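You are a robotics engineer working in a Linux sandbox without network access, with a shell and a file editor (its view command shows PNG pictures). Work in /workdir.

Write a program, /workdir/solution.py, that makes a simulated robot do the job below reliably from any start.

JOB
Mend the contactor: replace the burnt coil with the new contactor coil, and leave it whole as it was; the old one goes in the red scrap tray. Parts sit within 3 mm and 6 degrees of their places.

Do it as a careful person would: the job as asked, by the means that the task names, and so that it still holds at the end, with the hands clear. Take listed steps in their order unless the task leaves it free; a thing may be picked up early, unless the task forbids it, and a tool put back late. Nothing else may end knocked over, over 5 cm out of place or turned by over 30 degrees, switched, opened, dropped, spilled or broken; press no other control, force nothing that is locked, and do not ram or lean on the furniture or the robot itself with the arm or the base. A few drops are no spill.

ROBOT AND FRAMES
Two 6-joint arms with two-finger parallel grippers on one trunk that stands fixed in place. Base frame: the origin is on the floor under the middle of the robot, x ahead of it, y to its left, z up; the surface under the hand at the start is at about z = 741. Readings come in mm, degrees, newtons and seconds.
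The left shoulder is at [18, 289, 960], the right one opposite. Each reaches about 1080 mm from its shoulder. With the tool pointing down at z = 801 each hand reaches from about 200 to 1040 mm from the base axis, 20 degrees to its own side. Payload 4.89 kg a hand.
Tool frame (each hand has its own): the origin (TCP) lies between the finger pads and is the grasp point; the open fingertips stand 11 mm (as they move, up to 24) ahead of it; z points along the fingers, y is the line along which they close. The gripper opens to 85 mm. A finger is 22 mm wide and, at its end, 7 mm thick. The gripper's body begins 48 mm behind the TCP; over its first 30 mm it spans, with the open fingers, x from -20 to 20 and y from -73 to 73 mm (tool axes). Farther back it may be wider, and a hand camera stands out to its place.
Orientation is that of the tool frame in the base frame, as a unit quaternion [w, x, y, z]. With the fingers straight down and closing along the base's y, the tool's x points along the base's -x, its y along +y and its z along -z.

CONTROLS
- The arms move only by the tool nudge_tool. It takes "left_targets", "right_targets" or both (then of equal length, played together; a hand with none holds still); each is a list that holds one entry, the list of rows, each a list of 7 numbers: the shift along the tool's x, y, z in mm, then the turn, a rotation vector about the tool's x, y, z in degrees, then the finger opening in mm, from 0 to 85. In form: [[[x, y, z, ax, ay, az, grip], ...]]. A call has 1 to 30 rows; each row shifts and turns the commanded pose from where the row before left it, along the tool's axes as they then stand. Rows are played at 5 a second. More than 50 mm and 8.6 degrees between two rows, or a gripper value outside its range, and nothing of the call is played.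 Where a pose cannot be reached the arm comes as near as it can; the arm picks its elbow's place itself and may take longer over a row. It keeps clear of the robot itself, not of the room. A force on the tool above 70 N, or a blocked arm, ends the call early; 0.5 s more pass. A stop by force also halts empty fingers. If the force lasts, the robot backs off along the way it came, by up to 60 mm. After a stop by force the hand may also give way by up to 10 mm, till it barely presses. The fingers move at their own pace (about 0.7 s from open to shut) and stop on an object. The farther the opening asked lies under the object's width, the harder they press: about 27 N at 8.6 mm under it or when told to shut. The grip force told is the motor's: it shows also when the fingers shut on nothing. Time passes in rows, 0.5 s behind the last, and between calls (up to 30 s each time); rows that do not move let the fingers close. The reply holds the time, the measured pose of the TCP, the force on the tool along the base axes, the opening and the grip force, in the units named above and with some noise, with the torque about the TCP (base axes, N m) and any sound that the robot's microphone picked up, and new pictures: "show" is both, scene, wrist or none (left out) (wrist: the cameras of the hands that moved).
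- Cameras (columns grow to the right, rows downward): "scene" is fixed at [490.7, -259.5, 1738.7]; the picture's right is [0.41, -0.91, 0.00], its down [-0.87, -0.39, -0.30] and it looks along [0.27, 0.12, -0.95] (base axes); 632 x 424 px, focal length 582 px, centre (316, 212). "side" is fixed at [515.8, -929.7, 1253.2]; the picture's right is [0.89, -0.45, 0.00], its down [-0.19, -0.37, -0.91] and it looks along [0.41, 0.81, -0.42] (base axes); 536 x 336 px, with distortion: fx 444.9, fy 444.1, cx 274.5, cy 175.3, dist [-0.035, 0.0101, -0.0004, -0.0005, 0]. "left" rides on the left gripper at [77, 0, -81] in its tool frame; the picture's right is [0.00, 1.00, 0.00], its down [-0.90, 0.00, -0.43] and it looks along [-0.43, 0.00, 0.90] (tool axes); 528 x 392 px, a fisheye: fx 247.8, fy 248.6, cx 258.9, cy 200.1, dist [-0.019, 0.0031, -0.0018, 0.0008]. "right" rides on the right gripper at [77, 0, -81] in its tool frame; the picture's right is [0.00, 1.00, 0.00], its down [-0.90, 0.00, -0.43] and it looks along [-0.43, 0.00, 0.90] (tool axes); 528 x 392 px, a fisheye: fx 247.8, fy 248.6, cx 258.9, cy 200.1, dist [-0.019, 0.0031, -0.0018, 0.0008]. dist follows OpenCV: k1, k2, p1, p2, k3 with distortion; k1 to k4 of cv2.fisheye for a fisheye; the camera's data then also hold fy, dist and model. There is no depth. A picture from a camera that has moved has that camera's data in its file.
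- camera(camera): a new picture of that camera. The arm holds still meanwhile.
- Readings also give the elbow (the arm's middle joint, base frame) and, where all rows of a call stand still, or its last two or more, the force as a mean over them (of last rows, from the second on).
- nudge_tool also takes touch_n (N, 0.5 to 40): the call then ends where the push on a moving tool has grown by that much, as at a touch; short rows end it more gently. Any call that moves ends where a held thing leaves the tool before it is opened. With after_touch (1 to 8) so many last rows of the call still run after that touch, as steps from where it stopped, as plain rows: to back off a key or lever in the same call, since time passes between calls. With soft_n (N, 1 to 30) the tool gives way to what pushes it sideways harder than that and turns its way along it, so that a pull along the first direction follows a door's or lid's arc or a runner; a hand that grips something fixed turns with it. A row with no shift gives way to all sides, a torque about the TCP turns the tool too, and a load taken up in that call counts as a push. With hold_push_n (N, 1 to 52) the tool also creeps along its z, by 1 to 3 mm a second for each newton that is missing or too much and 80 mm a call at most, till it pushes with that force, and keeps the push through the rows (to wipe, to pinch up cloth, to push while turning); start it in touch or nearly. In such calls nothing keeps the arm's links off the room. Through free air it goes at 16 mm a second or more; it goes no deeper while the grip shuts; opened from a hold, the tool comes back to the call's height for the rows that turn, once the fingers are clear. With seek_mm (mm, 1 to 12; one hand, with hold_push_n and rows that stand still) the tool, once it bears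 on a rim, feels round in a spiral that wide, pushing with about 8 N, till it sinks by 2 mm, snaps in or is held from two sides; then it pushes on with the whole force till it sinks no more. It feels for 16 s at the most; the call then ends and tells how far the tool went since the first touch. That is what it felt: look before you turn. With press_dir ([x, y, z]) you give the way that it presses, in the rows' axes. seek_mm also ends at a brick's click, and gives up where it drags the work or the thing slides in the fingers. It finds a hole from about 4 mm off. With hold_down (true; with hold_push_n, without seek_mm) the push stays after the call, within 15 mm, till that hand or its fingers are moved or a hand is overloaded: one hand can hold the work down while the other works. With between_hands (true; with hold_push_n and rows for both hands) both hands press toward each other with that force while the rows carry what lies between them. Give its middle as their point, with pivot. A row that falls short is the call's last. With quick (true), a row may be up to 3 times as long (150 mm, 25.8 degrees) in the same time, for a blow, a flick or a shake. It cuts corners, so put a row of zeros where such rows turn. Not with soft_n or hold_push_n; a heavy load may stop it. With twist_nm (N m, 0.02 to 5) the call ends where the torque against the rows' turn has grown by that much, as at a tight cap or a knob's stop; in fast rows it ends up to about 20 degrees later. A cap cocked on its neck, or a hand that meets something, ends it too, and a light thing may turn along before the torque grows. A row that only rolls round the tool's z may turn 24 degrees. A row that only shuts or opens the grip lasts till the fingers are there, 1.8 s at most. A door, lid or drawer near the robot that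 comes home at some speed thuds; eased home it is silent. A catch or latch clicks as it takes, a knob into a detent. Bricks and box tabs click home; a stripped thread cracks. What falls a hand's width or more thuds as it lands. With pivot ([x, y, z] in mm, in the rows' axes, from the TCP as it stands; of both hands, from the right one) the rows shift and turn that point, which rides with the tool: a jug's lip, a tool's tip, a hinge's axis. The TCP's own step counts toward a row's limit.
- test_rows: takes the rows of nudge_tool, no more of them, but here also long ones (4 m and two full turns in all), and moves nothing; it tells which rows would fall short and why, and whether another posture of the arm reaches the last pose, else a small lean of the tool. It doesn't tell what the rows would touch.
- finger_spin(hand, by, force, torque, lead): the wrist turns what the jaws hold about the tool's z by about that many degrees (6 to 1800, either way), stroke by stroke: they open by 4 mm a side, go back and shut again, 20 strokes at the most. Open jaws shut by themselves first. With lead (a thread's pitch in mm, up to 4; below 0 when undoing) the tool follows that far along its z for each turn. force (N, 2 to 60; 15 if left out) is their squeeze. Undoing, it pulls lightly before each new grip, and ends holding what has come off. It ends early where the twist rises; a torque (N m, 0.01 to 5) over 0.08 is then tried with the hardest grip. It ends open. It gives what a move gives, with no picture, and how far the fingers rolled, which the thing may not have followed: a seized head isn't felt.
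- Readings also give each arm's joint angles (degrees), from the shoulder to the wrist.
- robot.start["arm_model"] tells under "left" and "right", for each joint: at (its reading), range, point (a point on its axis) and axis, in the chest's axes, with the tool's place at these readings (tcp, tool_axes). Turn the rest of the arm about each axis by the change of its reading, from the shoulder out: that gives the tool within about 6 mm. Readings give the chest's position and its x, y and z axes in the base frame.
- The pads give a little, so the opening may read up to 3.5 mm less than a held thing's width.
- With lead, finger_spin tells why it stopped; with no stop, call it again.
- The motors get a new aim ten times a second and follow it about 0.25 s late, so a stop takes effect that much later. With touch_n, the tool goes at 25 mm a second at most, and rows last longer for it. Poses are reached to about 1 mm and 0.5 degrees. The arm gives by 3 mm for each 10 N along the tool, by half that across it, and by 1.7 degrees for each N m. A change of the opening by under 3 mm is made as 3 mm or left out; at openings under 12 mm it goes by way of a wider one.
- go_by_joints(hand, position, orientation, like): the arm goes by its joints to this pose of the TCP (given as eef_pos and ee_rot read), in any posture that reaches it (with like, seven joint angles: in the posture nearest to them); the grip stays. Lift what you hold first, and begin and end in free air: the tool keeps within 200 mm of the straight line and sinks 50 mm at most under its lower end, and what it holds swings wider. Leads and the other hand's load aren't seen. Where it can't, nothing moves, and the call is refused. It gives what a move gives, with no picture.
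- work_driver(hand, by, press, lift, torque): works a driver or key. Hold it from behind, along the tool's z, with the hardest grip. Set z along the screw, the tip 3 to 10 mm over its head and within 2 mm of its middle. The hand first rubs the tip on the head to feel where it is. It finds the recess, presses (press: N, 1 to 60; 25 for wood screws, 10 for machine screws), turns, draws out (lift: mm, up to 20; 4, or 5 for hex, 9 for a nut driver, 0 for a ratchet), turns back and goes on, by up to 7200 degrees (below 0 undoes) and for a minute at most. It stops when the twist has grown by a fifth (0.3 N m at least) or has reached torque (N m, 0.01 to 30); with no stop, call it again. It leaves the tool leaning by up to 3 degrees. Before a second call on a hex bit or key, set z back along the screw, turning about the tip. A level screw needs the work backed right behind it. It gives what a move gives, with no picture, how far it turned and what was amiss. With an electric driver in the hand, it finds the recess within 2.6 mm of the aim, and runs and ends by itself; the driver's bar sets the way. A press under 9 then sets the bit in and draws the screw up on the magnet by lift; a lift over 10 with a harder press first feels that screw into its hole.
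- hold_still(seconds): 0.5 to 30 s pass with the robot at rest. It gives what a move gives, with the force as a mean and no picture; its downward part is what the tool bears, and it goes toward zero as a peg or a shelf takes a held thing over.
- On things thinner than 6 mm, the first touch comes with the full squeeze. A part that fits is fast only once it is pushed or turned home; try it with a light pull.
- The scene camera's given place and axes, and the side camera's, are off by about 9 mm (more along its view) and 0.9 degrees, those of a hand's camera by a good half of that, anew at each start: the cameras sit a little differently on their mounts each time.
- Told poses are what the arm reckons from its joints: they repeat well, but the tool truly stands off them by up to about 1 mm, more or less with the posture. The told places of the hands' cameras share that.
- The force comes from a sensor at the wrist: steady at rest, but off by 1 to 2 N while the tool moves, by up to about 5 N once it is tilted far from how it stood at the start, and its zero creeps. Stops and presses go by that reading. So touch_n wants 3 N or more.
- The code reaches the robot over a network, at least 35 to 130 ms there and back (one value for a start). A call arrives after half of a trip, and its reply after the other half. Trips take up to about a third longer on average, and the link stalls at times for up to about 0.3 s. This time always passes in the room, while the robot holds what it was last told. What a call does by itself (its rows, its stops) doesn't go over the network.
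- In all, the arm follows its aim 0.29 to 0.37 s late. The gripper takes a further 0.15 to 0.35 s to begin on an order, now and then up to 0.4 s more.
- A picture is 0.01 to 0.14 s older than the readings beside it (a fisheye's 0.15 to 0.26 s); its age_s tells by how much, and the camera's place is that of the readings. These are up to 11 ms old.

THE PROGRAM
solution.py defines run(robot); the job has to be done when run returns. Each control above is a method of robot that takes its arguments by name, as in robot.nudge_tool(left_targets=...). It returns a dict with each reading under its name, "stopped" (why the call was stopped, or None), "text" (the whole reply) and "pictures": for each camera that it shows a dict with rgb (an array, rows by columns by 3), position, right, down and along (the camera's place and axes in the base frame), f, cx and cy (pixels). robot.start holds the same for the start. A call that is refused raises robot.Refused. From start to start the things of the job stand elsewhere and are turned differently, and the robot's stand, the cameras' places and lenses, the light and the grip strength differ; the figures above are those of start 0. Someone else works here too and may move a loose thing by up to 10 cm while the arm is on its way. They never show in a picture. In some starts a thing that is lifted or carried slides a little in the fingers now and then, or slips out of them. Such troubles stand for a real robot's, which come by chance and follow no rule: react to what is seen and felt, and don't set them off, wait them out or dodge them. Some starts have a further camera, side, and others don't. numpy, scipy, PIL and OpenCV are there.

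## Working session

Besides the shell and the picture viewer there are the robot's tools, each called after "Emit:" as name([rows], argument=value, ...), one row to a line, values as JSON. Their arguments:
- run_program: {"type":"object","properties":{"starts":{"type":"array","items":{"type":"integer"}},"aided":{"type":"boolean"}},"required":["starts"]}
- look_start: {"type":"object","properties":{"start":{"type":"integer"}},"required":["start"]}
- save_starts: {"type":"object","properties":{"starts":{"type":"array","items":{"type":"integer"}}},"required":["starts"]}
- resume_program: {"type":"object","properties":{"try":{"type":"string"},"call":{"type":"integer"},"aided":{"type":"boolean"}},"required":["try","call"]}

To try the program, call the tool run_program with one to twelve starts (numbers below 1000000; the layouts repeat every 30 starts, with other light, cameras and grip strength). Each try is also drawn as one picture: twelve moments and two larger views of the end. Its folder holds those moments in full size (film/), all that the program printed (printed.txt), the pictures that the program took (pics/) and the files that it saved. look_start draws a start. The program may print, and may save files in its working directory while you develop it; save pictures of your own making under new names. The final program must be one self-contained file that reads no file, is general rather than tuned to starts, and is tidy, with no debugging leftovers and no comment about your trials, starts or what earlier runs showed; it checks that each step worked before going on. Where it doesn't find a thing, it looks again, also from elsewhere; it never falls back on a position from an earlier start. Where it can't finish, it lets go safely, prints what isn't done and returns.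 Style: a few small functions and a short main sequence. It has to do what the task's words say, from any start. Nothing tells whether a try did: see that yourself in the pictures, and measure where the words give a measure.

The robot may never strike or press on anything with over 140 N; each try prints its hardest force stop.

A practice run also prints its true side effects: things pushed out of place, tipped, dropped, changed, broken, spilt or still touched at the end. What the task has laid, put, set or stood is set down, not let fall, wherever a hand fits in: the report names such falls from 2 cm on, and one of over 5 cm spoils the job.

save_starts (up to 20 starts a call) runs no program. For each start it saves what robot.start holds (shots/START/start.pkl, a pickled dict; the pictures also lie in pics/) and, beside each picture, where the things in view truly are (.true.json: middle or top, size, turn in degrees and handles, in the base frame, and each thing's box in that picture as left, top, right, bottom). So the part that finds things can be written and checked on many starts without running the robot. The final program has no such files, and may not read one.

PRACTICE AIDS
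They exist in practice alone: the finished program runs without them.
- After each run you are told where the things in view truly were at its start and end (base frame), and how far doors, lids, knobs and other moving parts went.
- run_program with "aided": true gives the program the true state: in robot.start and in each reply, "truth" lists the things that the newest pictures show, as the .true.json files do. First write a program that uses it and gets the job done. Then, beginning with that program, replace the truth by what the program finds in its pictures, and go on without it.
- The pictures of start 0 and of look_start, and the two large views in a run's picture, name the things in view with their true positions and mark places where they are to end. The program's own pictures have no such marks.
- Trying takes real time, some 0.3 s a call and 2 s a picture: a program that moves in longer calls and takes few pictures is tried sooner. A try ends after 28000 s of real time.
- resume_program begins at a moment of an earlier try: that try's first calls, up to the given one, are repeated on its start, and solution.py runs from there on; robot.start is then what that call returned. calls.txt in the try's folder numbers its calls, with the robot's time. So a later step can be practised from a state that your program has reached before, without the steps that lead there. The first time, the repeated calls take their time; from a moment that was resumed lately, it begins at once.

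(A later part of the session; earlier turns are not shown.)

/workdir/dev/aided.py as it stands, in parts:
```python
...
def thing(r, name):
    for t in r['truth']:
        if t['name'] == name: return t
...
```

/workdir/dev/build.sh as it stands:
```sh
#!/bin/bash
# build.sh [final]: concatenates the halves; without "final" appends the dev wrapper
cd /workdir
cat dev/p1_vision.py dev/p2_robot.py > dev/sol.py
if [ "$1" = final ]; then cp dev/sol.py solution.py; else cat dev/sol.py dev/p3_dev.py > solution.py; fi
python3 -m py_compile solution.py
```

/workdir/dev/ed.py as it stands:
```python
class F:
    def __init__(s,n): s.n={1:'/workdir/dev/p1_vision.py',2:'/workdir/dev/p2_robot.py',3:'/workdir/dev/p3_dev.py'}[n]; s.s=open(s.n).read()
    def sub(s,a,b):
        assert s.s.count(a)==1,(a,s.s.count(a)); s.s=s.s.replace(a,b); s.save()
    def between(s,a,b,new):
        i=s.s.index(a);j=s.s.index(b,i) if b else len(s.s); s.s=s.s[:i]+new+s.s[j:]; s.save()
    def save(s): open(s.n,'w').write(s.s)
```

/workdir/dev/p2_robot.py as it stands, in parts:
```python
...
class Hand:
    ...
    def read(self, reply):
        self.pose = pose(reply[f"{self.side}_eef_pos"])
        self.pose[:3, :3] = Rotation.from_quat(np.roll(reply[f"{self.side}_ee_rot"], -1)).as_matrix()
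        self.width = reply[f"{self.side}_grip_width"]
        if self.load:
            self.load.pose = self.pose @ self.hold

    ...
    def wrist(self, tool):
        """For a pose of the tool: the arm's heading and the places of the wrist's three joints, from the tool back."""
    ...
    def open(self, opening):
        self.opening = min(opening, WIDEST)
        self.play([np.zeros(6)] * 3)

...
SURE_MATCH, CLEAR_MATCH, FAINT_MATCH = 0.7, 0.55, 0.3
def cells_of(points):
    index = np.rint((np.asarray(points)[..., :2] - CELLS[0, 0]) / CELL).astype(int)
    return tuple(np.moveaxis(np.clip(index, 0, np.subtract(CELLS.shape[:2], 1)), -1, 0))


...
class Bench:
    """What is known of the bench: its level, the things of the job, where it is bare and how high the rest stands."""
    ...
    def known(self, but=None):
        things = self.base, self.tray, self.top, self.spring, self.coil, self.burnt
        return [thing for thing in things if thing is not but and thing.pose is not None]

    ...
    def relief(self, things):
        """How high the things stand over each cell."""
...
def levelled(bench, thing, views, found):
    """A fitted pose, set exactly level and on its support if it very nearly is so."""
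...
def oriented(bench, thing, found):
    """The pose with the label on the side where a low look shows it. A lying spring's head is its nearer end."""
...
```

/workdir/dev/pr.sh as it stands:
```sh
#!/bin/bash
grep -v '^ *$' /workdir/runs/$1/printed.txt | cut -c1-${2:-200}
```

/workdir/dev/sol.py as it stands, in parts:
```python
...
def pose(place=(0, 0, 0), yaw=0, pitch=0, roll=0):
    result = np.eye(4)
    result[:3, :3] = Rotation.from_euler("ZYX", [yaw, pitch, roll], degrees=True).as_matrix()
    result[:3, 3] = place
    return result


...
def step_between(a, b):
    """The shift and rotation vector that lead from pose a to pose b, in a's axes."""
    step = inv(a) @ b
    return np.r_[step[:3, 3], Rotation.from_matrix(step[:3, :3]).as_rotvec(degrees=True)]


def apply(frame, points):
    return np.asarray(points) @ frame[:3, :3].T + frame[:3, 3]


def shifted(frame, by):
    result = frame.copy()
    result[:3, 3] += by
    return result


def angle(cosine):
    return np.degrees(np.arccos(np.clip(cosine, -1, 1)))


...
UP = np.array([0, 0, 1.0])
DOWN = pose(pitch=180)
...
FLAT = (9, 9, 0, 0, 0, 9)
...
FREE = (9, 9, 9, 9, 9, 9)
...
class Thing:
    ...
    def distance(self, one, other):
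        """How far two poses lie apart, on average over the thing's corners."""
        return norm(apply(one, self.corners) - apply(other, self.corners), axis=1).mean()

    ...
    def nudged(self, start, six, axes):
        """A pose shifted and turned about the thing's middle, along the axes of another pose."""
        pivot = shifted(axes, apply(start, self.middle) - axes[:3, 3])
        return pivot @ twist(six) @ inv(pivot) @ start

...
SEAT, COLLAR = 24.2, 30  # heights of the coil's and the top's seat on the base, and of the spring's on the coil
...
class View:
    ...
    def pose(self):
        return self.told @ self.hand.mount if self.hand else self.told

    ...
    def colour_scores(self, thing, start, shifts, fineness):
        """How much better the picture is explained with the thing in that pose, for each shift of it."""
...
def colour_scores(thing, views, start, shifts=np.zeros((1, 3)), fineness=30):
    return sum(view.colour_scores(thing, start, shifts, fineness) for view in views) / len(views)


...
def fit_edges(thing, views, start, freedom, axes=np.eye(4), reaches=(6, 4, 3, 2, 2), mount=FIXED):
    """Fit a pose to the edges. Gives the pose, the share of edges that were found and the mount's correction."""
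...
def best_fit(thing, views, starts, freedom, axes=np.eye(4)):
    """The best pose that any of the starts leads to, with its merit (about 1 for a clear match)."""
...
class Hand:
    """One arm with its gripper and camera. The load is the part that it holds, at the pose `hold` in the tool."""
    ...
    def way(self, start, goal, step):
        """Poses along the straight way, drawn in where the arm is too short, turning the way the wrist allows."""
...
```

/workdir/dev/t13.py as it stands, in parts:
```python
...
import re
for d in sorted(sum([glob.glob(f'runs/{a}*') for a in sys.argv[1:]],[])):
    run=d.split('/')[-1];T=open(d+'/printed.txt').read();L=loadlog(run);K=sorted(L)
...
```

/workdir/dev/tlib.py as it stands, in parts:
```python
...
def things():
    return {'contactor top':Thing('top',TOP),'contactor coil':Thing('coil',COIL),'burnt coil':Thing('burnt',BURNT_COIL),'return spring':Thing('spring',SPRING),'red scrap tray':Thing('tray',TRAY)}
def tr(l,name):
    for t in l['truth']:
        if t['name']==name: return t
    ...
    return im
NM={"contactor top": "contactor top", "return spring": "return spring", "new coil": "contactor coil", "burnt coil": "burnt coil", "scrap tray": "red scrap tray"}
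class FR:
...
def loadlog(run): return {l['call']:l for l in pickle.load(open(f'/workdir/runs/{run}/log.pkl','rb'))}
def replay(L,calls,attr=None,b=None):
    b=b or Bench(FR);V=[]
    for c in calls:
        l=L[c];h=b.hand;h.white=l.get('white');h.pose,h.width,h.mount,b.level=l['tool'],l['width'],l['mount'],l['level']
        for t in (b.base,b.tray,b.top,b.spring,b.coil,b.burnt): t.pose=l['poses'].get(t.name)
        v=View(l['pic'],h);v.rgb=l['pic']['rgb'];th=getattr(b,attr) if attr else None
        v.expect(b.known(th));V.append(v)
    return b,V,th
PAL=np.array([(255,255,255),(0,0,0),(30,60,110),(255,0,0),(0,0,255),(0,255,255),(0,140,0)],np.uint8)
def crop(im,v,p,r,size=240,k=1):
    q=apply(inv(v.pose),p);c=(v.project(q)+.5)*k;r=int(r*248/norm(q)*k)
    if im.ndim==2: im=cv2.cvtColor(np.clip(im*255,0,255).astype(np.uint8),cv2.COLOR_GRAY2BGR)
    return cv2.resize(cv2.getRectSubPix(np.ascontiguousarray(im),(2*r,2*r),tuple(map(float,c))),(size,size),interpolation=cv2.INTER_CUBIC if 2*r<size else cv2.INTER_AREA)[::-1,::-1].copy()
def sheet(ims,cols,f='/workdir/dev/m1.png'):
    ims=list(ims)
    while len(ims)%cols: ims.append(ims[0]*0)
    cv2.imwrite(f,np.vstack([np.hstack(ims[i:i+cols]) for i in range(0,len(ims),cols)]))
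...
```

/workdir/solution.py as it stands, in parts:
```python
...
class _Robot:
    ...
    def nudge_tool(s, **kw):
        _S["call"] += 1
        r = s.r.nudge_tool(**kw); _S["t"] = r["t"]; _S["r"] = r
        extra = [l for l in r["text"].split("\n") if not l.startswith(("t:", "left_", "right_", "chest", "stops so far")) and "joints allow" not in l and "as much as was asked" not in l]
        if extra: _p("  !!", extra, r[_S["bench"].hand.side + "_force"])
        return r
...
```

```bash
cd /workdir && dev/pr.sh 017_start53 135 | grep -E "calib|new coil" | head -16; grep -h "label new coil" runs/01[4-7]*/printed.txt | awk '{printf "%s ", $NF}'; echo; grep -h "label contactor" runs/01[4-7]*/printed.txt | awk '{printf "%s ", $NF}'; cat > dev/t15.py <<'E'
from tlib import *
import re
ims=[]
for run in sys.argv[1:]:
    T=open(f'runs/{run}/printed.txt').read();L=loadlog(run);K=sorted(L)
    for m in list(re.finditer(r'\[(\d+) \d+s\] label new coil',T))[:4]:
        c=int(m[1]);i=K.index(c);P=L[K[i+1]]['poses']['new coil'];b,V,th=replay(L,K[i-1:i+1],'coil')
        for v in V: ims+=[crop(x,v,apply(P,th.middle),38,170) for x in (v.rgb[...,::-1],PAL[v.like[:7].argmax(0)])]
sheet(ims,8)
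E
python3 dev/t15.py 017_start53 017_start54
```

```text
[12 29s] calibrate True right contactor top at [ 770. -306.  794.] yaw 7 tilt 0 level 730.6 [ -5.2   7.9 -11.9   0.1  -0.3   0.2]
[24 76s] label new coil 0.078
[24 76s] confirm True [1.01, 1.08, 1.07] new coil at [ 707. -195.  744.] yaw -55 tilt 180
[125 259s] confirm True [1.12, 1.09] new coil at [ 707. -194.  743.] yaw -55 tilt 180
[132 274s] hold [1.05, 0.97] seen-kept [ 0.6  0.  -1.1] w 39.5 [10.   0.   9.1] new coil at [ 707. -194.  763.] yaw -55 tilt 180
[137 287s] hold [0.69] seen-kept [-3.3  0.  -3.3] w 39.5 [10.   0.   9.1] new coil at [ 639. -547.  768.] yaw 127 tilt 90
[146 304s] confirm True [0.99, 0.98] new coil at [ 639. -546.  753.] yaw 127 tilt 90
[154 321s] hold [0.97, 0.59] seen-kept [ 0.3 -0.   0.2] w 39.5 [-11.1  -0.   29.1] new coil at [ 641. -546.  768.] yaw 126 tilt 90
[158 332s] hold [1.04] seen-kept [ 0.6 -0.   1.6] w 39.5 [-11.1  -0.   29.1] new coil at [ 559. -206.  762.] yaw 37 tilt 0
[162 336s] hold [1.0] seen-kept [ 0.6 -0.   1.3] w 39.5 [-11.1  -0.   29.1] new coil at [ 559. -206.  751.] yaw 37 tilt 0
[168 350s] confirm True [1.06, 1.05] new coil at [ 560. -206.  751.] yaw 37 tilt 0
[175 361s] hold [1.07, 1.06] seen-kept [ 0.2 -0.   0.1] w 39.5 [-0.4  0.  34.2] new coil at [ 559. -206.  763.] yaw 37 tilt 0
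[178 368s] hold [0.86] seen-kept [0. 0. 0.] w 39.9 [ 1.   0.  46.6] new coil at [ 768. -307.  799.] yaw 7 tilt 1
[181 372s] hold [0.74] seen-kept [-0.8 -0.   0.3] w 39.9 [ 1.   0.  46.6] new coil at [ 769. -306.  776.] yaw 6 tilt 0
[189 400s] confirm True [0.83, 0.82] new coil at [ 770. -307.  775.] yaw 6 tilt 0
[200 419s] hold [0.85, 0.87] seen-kept [ 0.9 -0.  -0.4] w 39.5 [-0.1  0.  34.9] new coil at [ 771. -307.  811.] yaw 7 tilt 0
0.077 0.078 0.054 0.046 0.082 0.098 0.066 0.073 0.055 0.080 0.101 0.081 0.047 0.076 0.076 0.019 0.024 0.036 0.070 0.054 0.052 0.078 0.085 0.069 0.004 0.042 0.071 0.054 0.082 0.081 0.100 0.071 0.052 0.078 0.005 0.082 0.072 0.096 
0.037 0.129 0.038 0.115 0.040 0.099 0.037 0.103 0.039 0.037 0.107 0.106 0.037 0.118 0.052 0.037 0.104 0.102 0.038 0.102 0.037 0.037 0.105 0.037 0.117 0.043 0.034 0.116 0.037 0.149 0.037 0.105 0.036 0.121 0.037 0.036 0.037 0.036 0.037 0.036 0.036 
```

View /workdir/dev/m1.png

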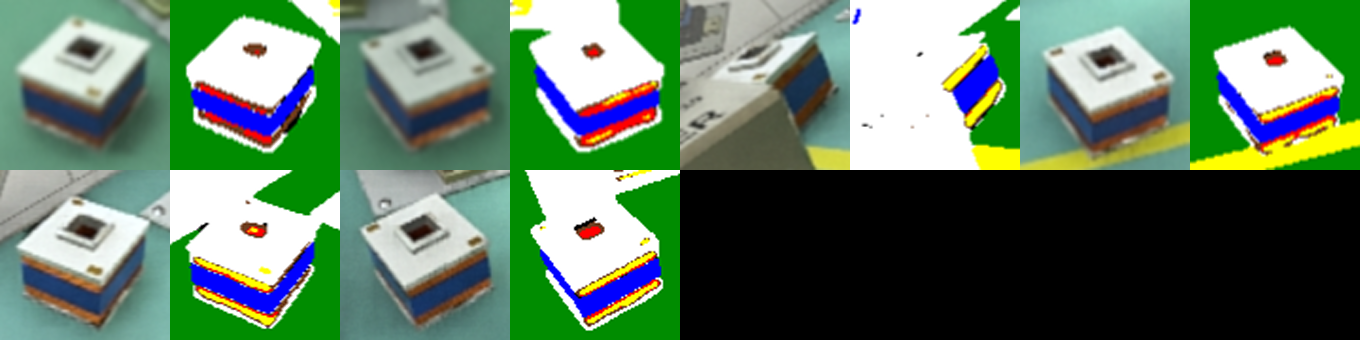

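```bash
cd /workdir && cat > dev/t16.py <<'E'
from tlib import *
import re
FL=pose((0,0,COLLAR),roll=180)
for d in sorted(sum([glob.glob(f'runs/{a}*') for a in sys.argv[1:]],[])):
    run=d.split('/')[-1];T=open(d+'/printed.txt').read();L=loadlog(run);K=sorted(L)
    ms=list(re.finditer(r'\[(\d+) \d+s\] (label new coil)',T))[:3]
    if run=='017_start53': ms+=list(re.finditer(r'\[(168|189) \d+s\] (confirm)',T))
    for m in ms:
        c=int(m[1]);i=K.index(c);P=L[K[i+1]]['poses']['new coil'];b,V,th=replay(L,K[i-1:i+1],'coil')
        if abs(P[2,2])<.9: continue
        U=P if P[2,2]>0 else P@FL
        S=np.array([[colour_scores(th,[v],U@x,fineness=60)[0] for x in(pose(),pose(yaw=180),FL,FL@pose(yaw=180))] for v in V])
        t=tr(L[c],'contactor coil') if L[c]['truth'] else None
        z=fit_edges(th,V,U,FREE)[0][2,3]-b.level
        print(run[1:].replace('_start','/'),t and t['tilt'],'z%.1f'%z,'up',*np.round(1000*(S[:,0]-S[:,2])).astype(int),'lab',*np.round(1000*(S[:,0]-S[:,1])).astype(int),'s',*np.round(S.max(1),1),end=' | ')
E
python3 dev/t16.py 014_start2 015 016 017
```

```text
14/2 0 z-0.2 up -77 -25 lab 95 98 s 0.7 0.9 | 14/2 180 z3.7 up -97 -95 lab 68 62 s 0.8 0.9 | 14/2 0 z-0.1 up -26 -47 lab 69 77 s 0.8 0.8 | 15/11 0 z0.0 up -17 -10 lab 59 36 s 0.9 0.8 | 15/12 0 z-0.4 up -3 -29 lab 76 76 s 0.8 0.9 | 15/12 0 z-0.5 up -19 -33 lab 75 76 s 0.8 0.9 | 15/13 0 z0.4 up -4 61 lab -52 94 s 0.6 0.3 | 15/14 0 z0.3 up -79 47 lab 39 33 s -1.3 -1.4 | 15/19 0 z-0.5 up -58 -27 lab 46 95 s 0.6 0.9 | 16/11 0 z0.0 up -19 -11 lab 59 49 s 0.9 0.9 | 16/11 0 z0.0 up -13 -11 lab 51 54 s 0.9 0.8 | 16/14 0 z-0.3 up -66 -26 lab 80 75 s 0.8 0.9 | 16/14 0 z-0.3 up -91 -28 lab 94 76 s 0.5 0.9 | 16/15 0 z-0.4 up -19 -23 lab 77 61 s 0.8 0.8 | 16/16 0 z-0.1 up -4 -21 lab 7 1 s 0.6 0.6 | 16/16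 0 z-0.0 up -14 -17 lab 31 53 s 0.7 0.8 | 16/19 0 z-0.5 up -66 -19 lab 47 94 s 0.6 0.9 | 16/19 0 z-0.2 up -63 -94 lab 56 51 s 0.6 0.3 | 17/47 None z-0.1 up -44 -9 lab 82 83 s 0.8 0.8 | 17/48 None z-0.4 up -32 -39 lab 82 80 s 1.0 0.9 | 17/50 None z-0.6 up -26 -28 lab 85 115 s 0.8 0.5 | 17/50 None z-1.0 up -13 -2 lab 74 69 s 0.6 0.6 | 17/52 None z-0.5 up -19 -43 lab 75 28 s 0.9 0.7 | 17/53 None z-0.1 up -34 -32 lab 78 75 s 1.0 0.9 | 17/53 None z3.4 up -79 -86 lab 24 60 s 1.0 1.0 | 17/53 None z27.3 up -53 -50 lab 48 45 s 0.5 0.4 | 17/54 None z-0.9 up -45 -21 lab 88 -78 s -0.0 0.8 | 17/54 None z-0.2 up -87 -24 lab 79 85 s 0.8 0.9 | 17/55 None z0.1 up -7 14 lab 76 69 s 0.8 0.7 | 17/57 None z-0.2 up -17 -9 lab 111 82 s 0.5 0.8 | 
```

```bash
cd /workdir/dev && python3 - <<'E'
from ed import F
f=F(2)
f.between("def levelled(","def plausible",'''def levelled(bench, thing, views, found):
    """A fitted pose, set exactly level and on its support if it very nearly is so.

    A coil looks much the same either way up, but upside down it stands higher, on its collar.
    """
    def gap(place):
        foot = apply(place, thing.corners)[:, 2].min() - bench.level
        return min((level - foot for level in (ground, SEAT, SEAT + COLLAR)), key=abs)

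    upward = max((found[:3, :3] @ rest[2, :3] for rest in thing.rests), key=lambda axis: axis[2])
    if angle(upward[2]) > 4:
        return found
    found = thing.nudged(found, np.r_[0, 0, 0, np.degrees(np.cross(upward, UP))], np.eye(4))
    ground = bench.relief(bench.known(thing))[cells_of(apply(found, thing.body))].min()
    overturned = found @ pose(COLLAR * UP, roll=180)
    if thing in (bench.coil, bench.burnt) and abs(gap(overturned)) < abs(gap(found)) - 0.1:
        found = overturned
    return best_fit(thing, views, [shifted(found, gap(found) * (abs(gap(found)) < 2.5) * UP)], FLAT)[0]


''')
f.sub('''    unsure = guess is not thing.pose or merit < SURE_MATCH or thing.distance(found, guess) > 4
    if unsure:
''','''    if guess is not thing.pose or merit < SURE_MATCH or thing.distance(found, guess) > 4:
''')
f.sub('''    found, first_time = levelled(bench, thing, views, found), thing.pose is None
    thing.pose = oriented(bench, thing, found) if unsure else found
''','''    first_time = thing.pose is None
    thing.pose = oriented(bench, thing, levelled(bench, thing, views, found))
''')
f=F(1)
f.sub('''"""The pose or its half turn, whichever has the label where the pictures show it."""''','''"""The pose, or its half turn if that clearly has the label where the pictures show it."""''')
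f.sub("better[0] > 0 else","better[0] > 0.01 else")
E
./build.sh; cd ..; cat > dev/t17.py <<'E'
"""raw foot heights of the coils in all confirm views"""
from tlib import *
import re
Z={}
for d in sorted(sum([glob.glob(f'runs/{a}*') for a in sys.argv[1:]],[])):
    run=d.split('/')[-1];T=open(d+'/printed.txt').read();L=loadlog(run);K=sorted(L)
    for m in re.finditer(r'\[(\d+) \d+s\] confirm True \[.+?\] (new|burnt) coil at .* tilt 0',T):
        c=int(m[1]);i=K.index(c)
        if i+1==len(K): continue
        P=L[K[i+1]]['poses'][m[2]+' coil'];b,V,th=replay(L,K[i-1:i+1],'coil' if m[2]=='new' else 'burnt')
        z=fit_edges(th,V,P,FREE)[0];z=apply(z,th.middle)[2]-17.1-b.level;k=(m[2],z>15)
        Z.setdefault(k,[]).append(round(z-SEAT*k[1],1))
for k in Z: print(k,*sorted(Z[k]))
E
python3 dev/t17.py 014 016 017
```

```text
('new', np.False_) -1.0 -0.9 -0.6 -0.6 -0.5 -0.5 -0.4 -0.4 -0.3 -0.3 -0.2 -0.2 -0.2 -0.2 -0.2 -0.2 -0.1 -0.1 -0.1 -0.1 -0.1 -0.1 -0.1 -0.1 -0.0 0.0 -0.0 -0.0 0.0 0.0 -0.0 -0.0 0.0 0.1 0.1 0.1 0.1 0.1 0.1 0.2 0.2 0.2 0.6 3.4
('burnt', np.True_) -1.8 -1.6 -1.5 -1.4 -1.3 -1.1 -1.1 -0.9 -0.9 -0.8 -0.7 -0.7 -0.6 -0.6 -0.5 -0.5 -0.5 -0.4 -0.3 -0.1
('burnt', np.False_) -1.2 -0.8 -0.8 -0.7 -0.7 -0.6 -0.4 -0.4 -0.3 3.0 3.0 3.2 3.2 3.2 3.4 3.5 3.6 3.6 3.7 3.8 3.9 4.1 4.5
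('new', np.True_) -0.8 -0.6 -0.5 -0.3 -0.3 -0.3 -0.3 -0.2 -0.2 -0.1 -0.0 0.1 0.1 0.6 0.6 2.7 3.1
```

```bash
cd /workdir/dev && python3 - <<'E'
from ed import F
f=F(2)
f.sub("if thing in (bench.coil, bench.burnt) and abs","if thing is bench.coil and abs")
f.sub("    A coil looks much","    The coil looks much")
E
./build.sh
```

```text
(no output)
```

Emit:
run_program(starts=[53,58,59,60,63,64,66,72])

```text
start 53: the program ran to its end; ended at 517 s after 254 calls; force stops 0; side effects: none; picture: runs/018_start53/film.png
truly, at the start (base frame, mm): contactor coil middle [707.0, -195.0, 748.0], turned 35.0 degrees; contactor top middle [770.0, -306.0, 795.0], turned -83.0 degrees; scrap top [787.0, -455.0, 735.0], turned -86.0 degrees; plug-in timer middle [657.0, 41.0, 764.0], turned -76.0 degrees; plug-in timer middle [667.0, -46.0, 764.0], turned -91.0 degrees; auxiliary contact block middle [747.0, 50.0, 749.0], turned -92.0 degrees; duct cover middle [824.0, 10.0, 737.0], turned -80.0 degrees; duct cover middle [892.0, 18.0, 737.0], turned -85.0 degrees; red scrap tray middle [787.0, -455.0, 745.0], turned -86.0 degrees
truly, at the end (base frame, mm): contactor coil middle [769.0, -306.0, 772.0], turned -83.0 degrees; contactor top middle [770.0, -306.0, 795.0], turned -83.0 degrees; burnt coil middle [788.0, -455.0, 752.0], turned -86.0 degrees; scrap top [787.0, -455.0, 735.0], turned -86.0 degrees; leaflet middle [997.0, -316.0, 863.0], turned -96.0 degrees; red scrap tray middle [787.0, -455.0, 745.0], turned -86.0 degrees; plug-in timer middle [667.0, -46.0, 764.0], turned -91.0 degrees; duct cover middle [824.0, 10.0, 737.0], turned -80.0 degrees; duct cover middle [892.0, 18.0, 737.0], turned -85.0 degrees; plug-in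 timer middle [657.0, 41.0, 764.0], turned -76.0 degrees; auxiliary contact block middle [747.0, 50.0, 749.0], turned -92.0 degrees

start 58: the program ran to its end; ended at 362 s after 120 calls; force stops 0; side effects: none; picture: runs/018_start58/film.png
truly, at the start (base frame, mm): contactor coil middle [681.0, -258.0, 765.0], turned -4.0 degrees; contactor top middle [612.0, -435.0, 812.0], turned -93.0 degrees; scrap top [603.0, -584.0, 752.0], turned -96.0 degrees; plug-in timer middle [560.0, -73.0, 781.0], turned -86.0 degrees; plug-in timer middle [555.0, -161.0, 781.0], turned -101.0 degrees; auxiliary contact block middle [650.0, -80.0, 766.0], turned -102.0 degrees; red scrap tray middle [603.0, -584.0, 762.0], turned -96.0 degrees; duct cover middle [719.0, -132.0, 754.0], turned -90.0 degrees; duct cover middle [787.0, -136.0, 754.0], turned -95.0 degrees
truly, at the end (base frame, mm): contactor coil middle [681.0, -258.0, 765.0], turned -4.0 degrees; return spring middle [612.0, -435.0, 812.0], turned -93.0 degrees; contactor top middle [432.0, -415.0, 788.0], turned -94.0 degrees; burnt coil middle [612.0, -435.0, 789.0], turned -93.0 degrees; scrap top [603.0, -584.0, 752.0], turned -96.0 degrees; plug-in timer middle [560.0, -73.0, 781.0], turned -86.0 degrees; plug-in timer middle [555.0, -161.0, 781.0], turned -101.0 degrees; auxiliary contact block middle [650.0, -80.0, 766.0], turned -102.0 degrees; duct cover middle [719.0, -132.0, 754.0], turned -90.0 degrees; duct cover middle [787.0, -136.0, 754.0], turned -95.0 degrees; fuse cartridge middle [728.0, 480.0, 773.0], turned -93.0 degrees; fuse cartridge middle [728.0, 416.0, 773.0], turned -93.0 degrees; fuse cartridge middle [721.0, 353.0, 773.0], turned -93.0 degrees

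start 59: the program ran to its end; ended at 528 s after 245 calls; force stops 0; side effects: none; picture: runs/018_start59/film.png
truly, at the start (base frame, mm): contactor coil middle [580.0, -229.0, 753.0], turned -106.0 degrees; contactor top middle [722.0, -375.0, 800.0], turned -87.0 degrees; scrap top [729.0, -525.0, 740.0], turned -90.0 degrees; plug-in timer middle [632.0, -21.0, 770.0], turned -80.0 degrees; plug-in timer middle [637.0, -109.0, 770.0], turned -95.0 degrees; auxiliary contact block middle [722.0, -19.0, 754.0], turned -96.0 degrees; duct cover middle [797.0, -63.0, 742.0], turned -84.0 degrees; red scrap tray middle [729.0, -525.0, 750.0], turned -90.0 degrees
truly, at the end (base frame, mm): contactor coil middle [721.0, -376.0, 777.0], turned -87.0 degrees; contactor top middle [722.0, -375.0, 800.0], turned -86.0 degrees; burnt coil middle [730.0, -524.0, 757.0], turned -90.0 degrees; scrap top [729.0, -525.0, 740.0], turned -90.0 degrees; leaflet middle [909.0, -496.0, 869.0], turned -89.0 degrees; red scrap tray middle [729.0, -525.0, 750.0], turned -90.0 degrees; plug-in timer middle [637.0, -109.0, 770.0], turned -95.0 degrees; duct cover middle [797.0, -63.0, 742.0], turned -84.0 degrees; duct cover middle [864.0, -60.0, 742.0], turned -89.0 degrees; plug-in timer middle [632.0, -21.0, 770.0], turned -80.0 degrees; auxiliary contact block middle [722.0, -19.0, 754.0], turned -96.0 degrees

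start 60: the program ran to its end; ended at 556 s after 271 calls; force stops 0; side effects: none; picture: runs/018_start60/film.png
truly, at the start (base frame, mm): contactor coil middle [719.0, -86.0, 750.0], turned 122.0 degrees; contactor top middle [884.0, -247.0, 797.0], turned -80.0 degrees; scrap top [908.0, -395.0, 737.0], turned -83.0 degrees; plug-in timer middle [753.0, 94.0, 766.0], turned -73.0 degrees; plug-in timer middle [768.0, 7.0, 766.0], turned -88.0 degrees; auxiliary contact block middle [842.0, 107.0, 751.0], turned -89.0 degrees; red scrap tray middle [908.0, -395.0, 747.0], turned -83.0 degrees
truly, at the end (base frame, mm): contactor coil middle [883.0, -248.0, 774.0], turned -81.0 degrees; contactor top middle [884.0, -247.0, 797.0], turned -80.0 degrees; burnt coil middle [909.0, -395.0, 754.0], turned -84.0 degrees; scrap top [908.0, -395.0, 737.0], turned -83.0 degrees; leaflet middle [1069.0, -252.0, 866.0], turned -84.0 degrees; red scrap tray middle [908.0, -395.0, 747.0], turned -83.0 degrees; plug-in timer middle [768.0, 7.0, 766.0], turned -88.0 degrees; duct cover middle [921.0, 71.0, 739.0], turned -77.0 degrees; duct cover middle [988.0, 82.0, 739.0], turned -82.0 degrees; plug-in timer middle [753.0, 94.0, 766.0], turned -73.0 degrees; auxiliary contact block middle [842.0, 107.0, 751.0], turned -89.0 degrees

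start 63: the program ran to its end; ended at 500 s after 240 calls; force stops 0; side effects: none; picture: runs/018_start63/film.png
truly, at the start (base frame, mm): contactor coil middle [774.0, -239.0, 760.0], turned 39.0 degrees; contactor top middle [745.0, -345.0, 807.0], turned -85.0 degrees; scrap top [758.0, -495.0, 747.0], turned -88.0 degrees; plug-in timer middle [642.0, 5.0, 776.0], turned -78.0 degrees; plug-in timer middle [649.0, -83.0, 776.0], turned -93.0 degrees; auxiliary contact block middle [731.0, 11.0, 761.0], turned -94.0 degrees
truly, at the end (base frame, mm): contactor coil middle [745.0, -346.0, 784.0], turned -85.0 degrees; contactor top middle [745.0, -345.0, 807.0], turned -86.0 degrees; burnt coil middle [759.0, -494.0, 764.0], turned -88.0 degrees; scrap top [758.0, -495.0, 747.0], turned -88.0 degrees; red scrap tray middle [758.0, -495.0, 757.0], turned -88.0 degrees; leaflet middle [997.0, -335.0, 876.0], turned -83.0 degrees; plug-in timer middle [649.0, -83.0, 776.0], turned -93.0 degrees; duct cover middle [807.0, -31.0, 749.0], turned -82.0 degrees; duct cover middle [875.0, -25.0, 749.0], turned -87.0 degrees; plug-in timer middle [642.0, 5.0, 776.0], turned -78.0 degrees; auxiliary contact block middle [731.0, 11.0, 761.0], turned -94.0 degrees; fuse cartridge middle [738.0, 513.0, 768.0], turned -85.0 degrees; fuse cartridge middle [740.0, 449.0, 768.0], turned -85.0 degrees; fuse cartridge middle [728.0, 577.0, 768.0], turned -85.0 degrees

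start 64: the program ran to its end; ended at 405 s after 213 calls; force stops 0; side effects: none; picture: runs/018_start64/film.png
truly, at the start (base frame, mm): contactor coil middle [801.0, -128.0, 754.0], turned 8.0 degrees; contactor top middle [783.0, -243.0, 801.0], turned -80.0 degrees; scrap top [810.0, -390.0, 741.0], turned -83.0 degrees; plug-in timer middle [664.0, 10.0, 771.0], turned -88.0 degrees; plug-in timer middle [648.0, 97.0, 771.0], turned -73.0 degrees; auxiliary contact block middle [737.0, 111.0, 755.0], turned -89.0 degrees; duct cover middle [816.0, 77.0, 743.0], turned -77.0 degrees
truly, at the end (base frame, mm): contactor coil middle [784.0, -242.0, 778.0], turned -80.0 degrees; contactor top middle [783.0, -243.0, 801.0], turned -79.0 degrees; burnt coil middle [808.0, -390.0, 758.0], turned -83.0 degrees; scrap top [810.0, -390.0, 741.0], turned -83.0 degrees; red scrap tray middle [810.0, -390.0, 751.0], turned -83.0 degrees; leaflet middle [1091.0, -299.0, 870.0], turned -85.0 degrees; plug-in timer middle [664.0, 10.0, 771.0], turned -88.0 degrees; duct cover middle [816.0, 77.0, 743.0], turned -77.0 degrees; duct cover middle [883.0, 89.0, 743.0], turned -82.0 degrees; plug-in timer middle [648.0, 97.0, 771.0], turned -73.0 degrees; auxiliary contact block middle [737.0, 111.0, 755.0], turned -89.0 degrees; fuse cartridge middle [704.0, 548.0, 762.0], turned -80.0 degrees; fuse cartridge middle [697.0, 612.0, 762.0], turned -80.0 degrees; fuse cartridge middle [681.0, 674.0, 762.0], turned -80.0 degrees

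start 66: the program ran to its end; ended at 594 s after 271 calls; force stops 0; side effects: none; picture: runs/018_start66/film.png
truly, at the start (base frame, mm): contactor coil middle [766.0, 98.0, 750.0], turned 19.0 degrees; contactor top middle [900.0, 149.0, 797.0], turned -57.0 degrees; scrap top [983.0, 24.0, 737.0], turned -60.0 degrees; plug-in timer middle [644.0, 409.0, 767.0], turned -50.0 degrees; plug-in timer middle [692.0, 335.0, 767.0], turned -65.0 degrees; auxiliary contact block middle [720.0, 457.0, 751.0], turned -66.0 degrees
truly, at the end (base frame, mm): contactor coil middle [901.0, 149.0, 774.0], turned -57.0 degrees; contactor top middle [900.0, 149.0, 797.0], turned -57.0 degrees; burnt coil middle [983.0, 24.0, 754.0], turned -135.0 degrees; scrap top [983.0, 24.0, 737.0], turned -60.0 degrees; leaflet middle [1125.0, 190.0, 866.0], turned -49.0 degrees; red scrap tray middle [983.0, 24.0, 747.0], turned -60.0 degrees; plug-in timer middle [692.0, 335.0, 767.0], turned -65.0 degrees; duct cover middle [807.0, 456.0, 739.0], turned -54.0 degrees; offcut tin middle [652.0, -658.0, 811.0], turned 131.0 degrees; duct cover middle [864.0, 493.0, 739.0], turned -59.0 degrees; plug-in timer middle [644.0, 409.0, 767.0], turned -50.0 degrees; auxiliary contact block middle [720.0, 457.0, 751.0], turned -66.0 degrees

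start 72: the program ran to its end; ended at 514 s after 244 calls; force stops 0; side effects: none; picture: runs/018_start72/film.png
truly, at the start (base frame, mm): contactor coil middle [750.0, 18.0, 758.0], turned -44.0 degrees; contactor top middle [915.0, 160.0, 805.0], turned -57.0 degrees; scrap top [998.0, 35.0, 745.0], turned -60.0 degrees; plug-in timer middle [658.0, 419.0, 775.0], turned -50.0 degrees; plug-in timer middle [706.0, 345.0, 775.0], turned -65.0 degrees; auxiliary contact block middle [734.0, 467.0, 759.0], turned -66.0 degrees; duct cover middle [820.0, 467.0, 747.0], turned -54.0 degrees; duct cover middle [877.0, 504.0, 747.0], turned -59.0 degrees
truly, at the end (base frame, mm): contactor coil middle [914.0, 160.0, 782.0], turned -57.0 degrees; contactor top middle [915.0, 160.0, 805.0], turned -56.0 degrees; burnt coil middle [998.0, 35.0, 762.0], turned -105.0 degrees; scrap top [998.0, 35.0, 745.0], turned -60.0 degrees; red scrap tray middle [998.0, 35.0, 755.0], turned -60.0 degrees; leaflet middle [1142.0, 313.0, 874.0], turned -59.0 degrees; plug-in timer middle [706.0, 345.0, 775.0], turned -65.0 degrees; duct cover middle [820.0, 467.0, 747.0], turned -54.0 degrees; offcut tin middle [671.0, -648.0, 819.0], turned 131.0 degrees; duct cover middle [877.0, 504.0, 747.0], turned -59.0 degrees; plug-in timer middle [658.0, 419.0, 775.0], turned -50.0 degrees; auxiliary contact block middle [734.0, 467.0, 759.0], turned -66.0 degrees
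```

```bash
cd /workdir && sed -i "s/elif ' plan ' in l: show=.*/elif ' plan ' in l: show=bool(re.search(r'[ -](45|60)\\\\.\\\\]',l))/" dev/sm.py; N=5 python3 dev/sm.py 018 | grep . | cut -c1-150
```

```text
018_start53 OK [254 517s] end, cpu 117 feet 0.1 0.1 4.1 23.7 54.1 25.0 low new 0.88 tray 0.96 top 0.80 spring 0.52 burnt 0.70
    [146 297s] !! ['stopped in row 4 (right hand): the held thing left the tool; the commanded pose is now the measured one'] [0.0, 0.9, 0.8]
    Trying again: the new coil slipped out.
    [162 355s] confirm True [0.14, 1.18, 1.13] new coil at [ 709. -185. 748.] yaw 110 tilt 0
018_start58 FAIL [120 362s] end, cpu 166 feet -0.1 low new 1.14 tray 1.07 top 0.95
    [73 170s] !! ["right hand out of reach, approached as far as the arm can: row 2 (row 2: the arm would meet the robot's body; short by 7.0 mm and 6
    [74 171s] !! ["right hand out of reach, approached as far as the arm can: row 1 (row 1: the arm would meet the robot's body; short by 6.0 mm and 5
    [75 172s] !! ["right hand out of reach, approached as far as the arm can: row 1 (row 1: the arm would meet the robot's body; short by 6.0 mm and 5
    [86 214s] !! ["right hand out of reach, approached as far as the arm can: row 2 (row 2: the arm would meet the robot's body; short by 7.0 mm and 6
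    [87 216s] !! ["right hand out of reach, approached as far as the arm can: row 1 (row 1: the arm would meet the robot's body; short by 27.0 mm and 
018_start59 OK [245 528s] end, cpu 125 feet -1.2 0.1 4.0 23.5 56.8 25.4 low new 1.03 tray 1.04 top 0.80 spring 0.61 burnt 0.90
    [47 132s] !! ['heard: pop', 'stopped in row 11 (right hand): the held thing left the tool; the commanded pose is now the measured one'] [-0.4, -0.
    Trying again: the contactor top slipped out.
    [61 188s] confirm True [0.75, 0.88, 0.8] contactor top at [ 723. -376. 800.] yaw 3 tilt 0
018_start60 FAIL [271 556s] end, cpu 123 feet -1.6 0.4 4.2 24.0 53.9 57.0 24.9 low new 1.00 tray 1.04 top 0.77 spring 0.50 burnt 0.96
    [47 128s] !! ['heard: pop', 'stopped in row 9 (right hand): the held thing left the tool; the commanded pose is now the measured one'] [0.1, 0.2, 
    Trying again: the contactor top slipped out.
    [61 181s] confirm True [0.73, 0.85, 0.77] contactor top at [ 884. -247. 797.] yaw 10 tilt 0
    [256 527s] !! ['stopped in row 4 (right hand): the held thing left the tool; the commanded pose is now the measured one'] [-0.5, 0.8, 1.6]
    [261 538s] !! ['stopped in row 4 (right hand): the held thing left the tool; the commanded pose is now the measured one'] [0.7, 0.4, 1.6]
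018_start63 OK [240 500s] end, cpu 120 feet -0.2 0.2 4.4 24.1 56.7 25.0 low new 1.07 tray 1.02 top 0.90 spring 0.52 burnt 0.80
    Trying again: the new coil has moved.
    [152 342s] confirm True [-0.39, 1.25, 1.23] new coil at [ 749. -184. 761.] yaw 128 tilt 0
018_start64 OK [213 405s] end, cpu 87 feet 0.2 -0.0 4.5 24.3 53.6 25.6 low new 0.94 tray 0.99 top 0.89 spring 0.59 burnt 0.83
    [26 78s] label new coil -0.000
018_start66 OK [271 594s] end, cpu 132 feet -0.0 0.1 2.4 23.7 -0.0 53.8 25.3 low new 0.93 tray 0.83 top 0.72 spring 0.71 burnt 0.69
    [101 229s] plan 66 tool [-147. 45.] [135. 45.] to [981.3 23.2 738.4] tilt 0
    Trying again: the return spring has moved.
    [176 384s] confirm True [-0.91, 1.42, 1.42] return spring at [718. 129. 744.] yaw -0 tilt 0
    [185 407s] !! ['stopped in row 9 (left hand): the held thing left the tool; the commanded pose is now the measured one'] [0.7, -0.2, 0.0]
    Trying again: the return spring slipped out.
018_start72 OK [244 514s] end, cpu 117 feet -0.1 0.1 4.2 24.0 53.6 25.6 low new 1.00 tray 0.80 top 0.84 spring 0.82 burnt 0.75
    [103 231s] plan 70 tool [ 33. -45.] [-15. -45.] to [997.9 34.8 745.5] tilt 0
    [141 304s] !! ['stopped in row 5 (left hand): the held thing left the tool; the commanded pose is now the measured one'] [-0.1, 1.7, -0.4]
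    Trying again: the new coil slipped out.
    [156 358s] confirm True [0.04, 1.07, 1.05] new coil at [766. 27. 759.] yaw 82 tilt 0
```

```bash
cd /workdir && dev/pr.sh 018_start60 150 | tail -9; dev/pr.sh 018_start58 150 | sed -n '/let go/,$p' | head -5; cat > dev/t11.py <<'E'
from tlib import *
L=loadlog('018_start58');b=Bench(FR);h=b.hands[1]
for c in L:
    if 50<c<80: T=L[c]['tool'];print(c,T[:3,3],Rotation.from_matrix((T@DOWN)[:3,:3]).as_euler('ZYX',degrees=True),*h.wrist(T)[1].round())
E
python3 dev/t11.py; sed -n 56,76p runs/018_start58/calls.txt | tr '\n' ';'
```

```text
[236 487s] hold [0.84] seen-kept [0. 0. 0.] w 56.1 [-0.8  0.  63.8] contactor top at [ 884. -248.  862.] yaw 10 tilt 1
[238 494s] let go: foot 24.9 F [0.3, 0.7, -1.4]
[248 510s] label contactor top 0.101
[248 510s] confirm True [0.82, 0.79] contactor top at [ 884. -248.  797.] yaw 10 tilt 0
[255 524s]   !! ['heard: snap'] [-8.7, -0.6, 38.6]
[256 527s]   !! ['stopped in row 4 (right hand): the held thing left the tool; the commanded pose is now the measured one'] [-0.5, 0.8, 1.6]
[261 538s]   !! ['stopped in row 4 (right hand): the held thing left the tool; the commanded pose is now the measured one'] [0.7, 0.4, 1.6]
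Stopped: the hand did not get where it was sent. Not done: put the spring and the top back.
[271 556s] end, cpu 123
[64 156s] let go: foot -0.1 F [0.2, 0.0, -2.6]
[73 170s]   !! ["right hand out of reach, approached as far as the arm can: row 2 (row 2: the arm would meet the robot's body; short by 7.0 mm and 6.0
[74 171s]   !! ["right hand out of reach, approached as far as the arm can: row 1 (row 1: the arm would meet the robot's body; short by 6.0 mm and 5.0
[75 172s]   !! ["right hand out of reach, approached as far as the arm can: row 1 (row 1: the arm would meet the robot's body; short by 6.0 mm and 5.0
[86 214s]   !! ["right hand out of reach, approached as far as the arm can: row 2 (row 2: the arm would meet the robot's body; short by 7.0 mm and 6.0
55 [ 611.9 -434.8  898.5] [-2.9  0.3 -0.5] [ 613. -433. 1140.] [ 517. -406. 1141.] [ 552. -277. 1141.]
58 [ 432.3 -415.   824.5] [-2.9 -0.1  0.1] [ 432. -415. 1066.] [ 338. -381. 1066.] [ 385. -255. 1066.]
68 [ 396.7 -392.2  907.9] [-34.9  -9.8  -0.1] [ 363. -369. 1146.] [ 268. -341. 1130.] [ 306. -212. 1130.]
70 [ 394.5 -436.6  907.7] [ 28.8 -10.1   0.1] [ 358. -458. 1146.] [ 275. -402. 1138.] [ 349. -291. 1138.]
72 [ 367.9 -447.8  893.1] [ 26.6 -24.7  -0.3] [ 277. -492. 1113.] [ 219. -411. 1105.] [ 327. -333. 1105.]
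77 [ 450.3 -602.   927. ] [-35.2 -10.1   0.1] [ 415. -578. 1165.] [ 345. -509. 1148.] [ 438. -413. 1148.]
79 [ 446.6 -691.2  928.2] [ 28.9 -10.    0. ] [ 410. -712. 1167.] [ 355. -628. 1165.] [ 468. -555. 1165.]
56 145.8 s nudge_tool;57 148.1 s nudge_tool;58 148.1 s camera;59 149.8 s nudge_tool;60 151.1 s nudge_tool;61 152.4 s nudge_tool;62 153.7 s nudge_tool;63 155.0 s nudge_tool;64 156.4 s nudge_tool;65 158.1 s nudge_tool;66 160.4 s nudge_tool;67 162.8 s nudge_tool;68 162.9 s camera;69 166.0 s nudge_tool;70 166.1 s camera;71 168.8 s nudge_tool;72 168.9 s camera;73 170.2 s nudge_tool;74 171.2 s nudge_tool;75 172.2 s nudge_tool;76 175.2 s nudge_tool;
```

```bash
cd /workdir && cat dev/sol.py > solution.py && cat >> solution.py <<'E'

def run(robot):
    import time
    r = robot.nudge_tool(right_targets=[[[0,0,0,0,0,0,74]]], left_targets=[[[0,0,0,0,0,0,85]]], show="wrist")
    class R: start = r
    h = Hand(R, "right")
    for k,(p,yaw,pitch) in enumerate([((400,-440,900),20,-10),((370,-380,893),-33,-25),((370,-380,893),-33,-15),((1100,-300,850),0,0),((900,-200,850),0,0)]):
        goal = pose(p,yaw,pitch)@DOWN
        poses = h.way(h.pose, goal, 30)
        rows = [[*map(float, step_between(a,b)), 74.] for a,b in zip(poses,poses[1:])]
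        t=time.time();o = robot.test_rows(right_targets=[rows])
        print(len(rows), "%.1fs"%(time.time()-t), {a:b for a,b in o.items() if a!="text"} if k<2 else "", repr(o["text"])[:500])
E
```

```text
(no output)
```

Emit:
resume_program(try="018_start58", call=72)

```text
start 58: the program ran to its end; ended at 170 s after 6 calls; force stops 0; side effects: none; picture: runs/019_start58/film.png
truly, at the start (base frame, mm): contactor coil middle [681.0, -258.0, 765.0], turned -4.0 degrees; contactor top middle [612.0, -435.0, 812.0], turned -93.0 degrees; scrap top [603.0, -584.0, 752.0], turned -96.0 degrees; plug-in timer middle [560.0, -73.0, 781.0], turned -86.0 degrees; plug-in timer middle [555.0, -161.0, 781.0], turned -101.0 degrees; auxiliary contact block middle [650.0, -80.0, 766.0], turned -102.0 degrees; red scrap tray middle [603.0, -584.0, 762.0], turned -96.0 degrees; duct cover middle [719.0, -132.0, 754.0], turned -90.0 degrees; duct cover middle [787.0, -136.0, 754.0], turned -95.0 degrees
truly, at the end (base frame, mm): contactor coil middle [681.0, -258.0, 765.0], turned -4.0 degrees; return spring middle [612.0, -435.0, 812.0], turned -93.0 degrees; contactor top middle [432.0, -415.0, 788.0], turned -94.0 degrees; burnt coil middle [612.0, -435.0, 789.0], turned -93.0 degrees; scrap top [603.0, -584.0, 752.0], turned -96.0 degrees; red scrap tray middle [603.0, -584.0, 762.0], turned -96.0 degrees; plug-in timer middle [555.0, -161.0, 781.0], turned -101.0 degrees; fuse cartridge middle [728.0, 480.0, 773.0], turned -93.0 degrees; fuse cartridge middle [728.0, 416.0, 773.0], turned -93.0 degrees; plug-in timer middle [560.0, -73.0, 781.0], turned -86.0 degrees; fuse cartridge middle [721.0, 353.0, 773.0], turned -93.0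 degrees
3 0.1s {'stopped': None, 'every row is in reach': '', 'pictures': {}} 'every row is in reach'
9 0.1s {'stopped': None, 'right hand would fall short': "row 2, 3, 4, 5, 6, 7, 8, 9 (row 2: the arm would meet the robot's body; short by 7.0 mm and 6.0 degrees; another posture of the arm reaches the last pose)", 'pictures': {}} "right hand would fall short: row 2, 3, 4, 5, 6, 7, 8, 9 (row 2: the arm would meet the robot's body; short by 7.0 mm and 6.0 degrees; another posture of the arm reaches the last pose)"
10 0.1s  "right hand would fall short: row 3, 4, 5, 6, 7, 8, 9, 10 (row 3: the arm would meet the robot's body; short by 4.0 mm and 4.0 degrees; another posture of the arm reaches the last pose)"
25 0.1s  'every row is in reach'
20 0.1s  'every row is in reach'
```

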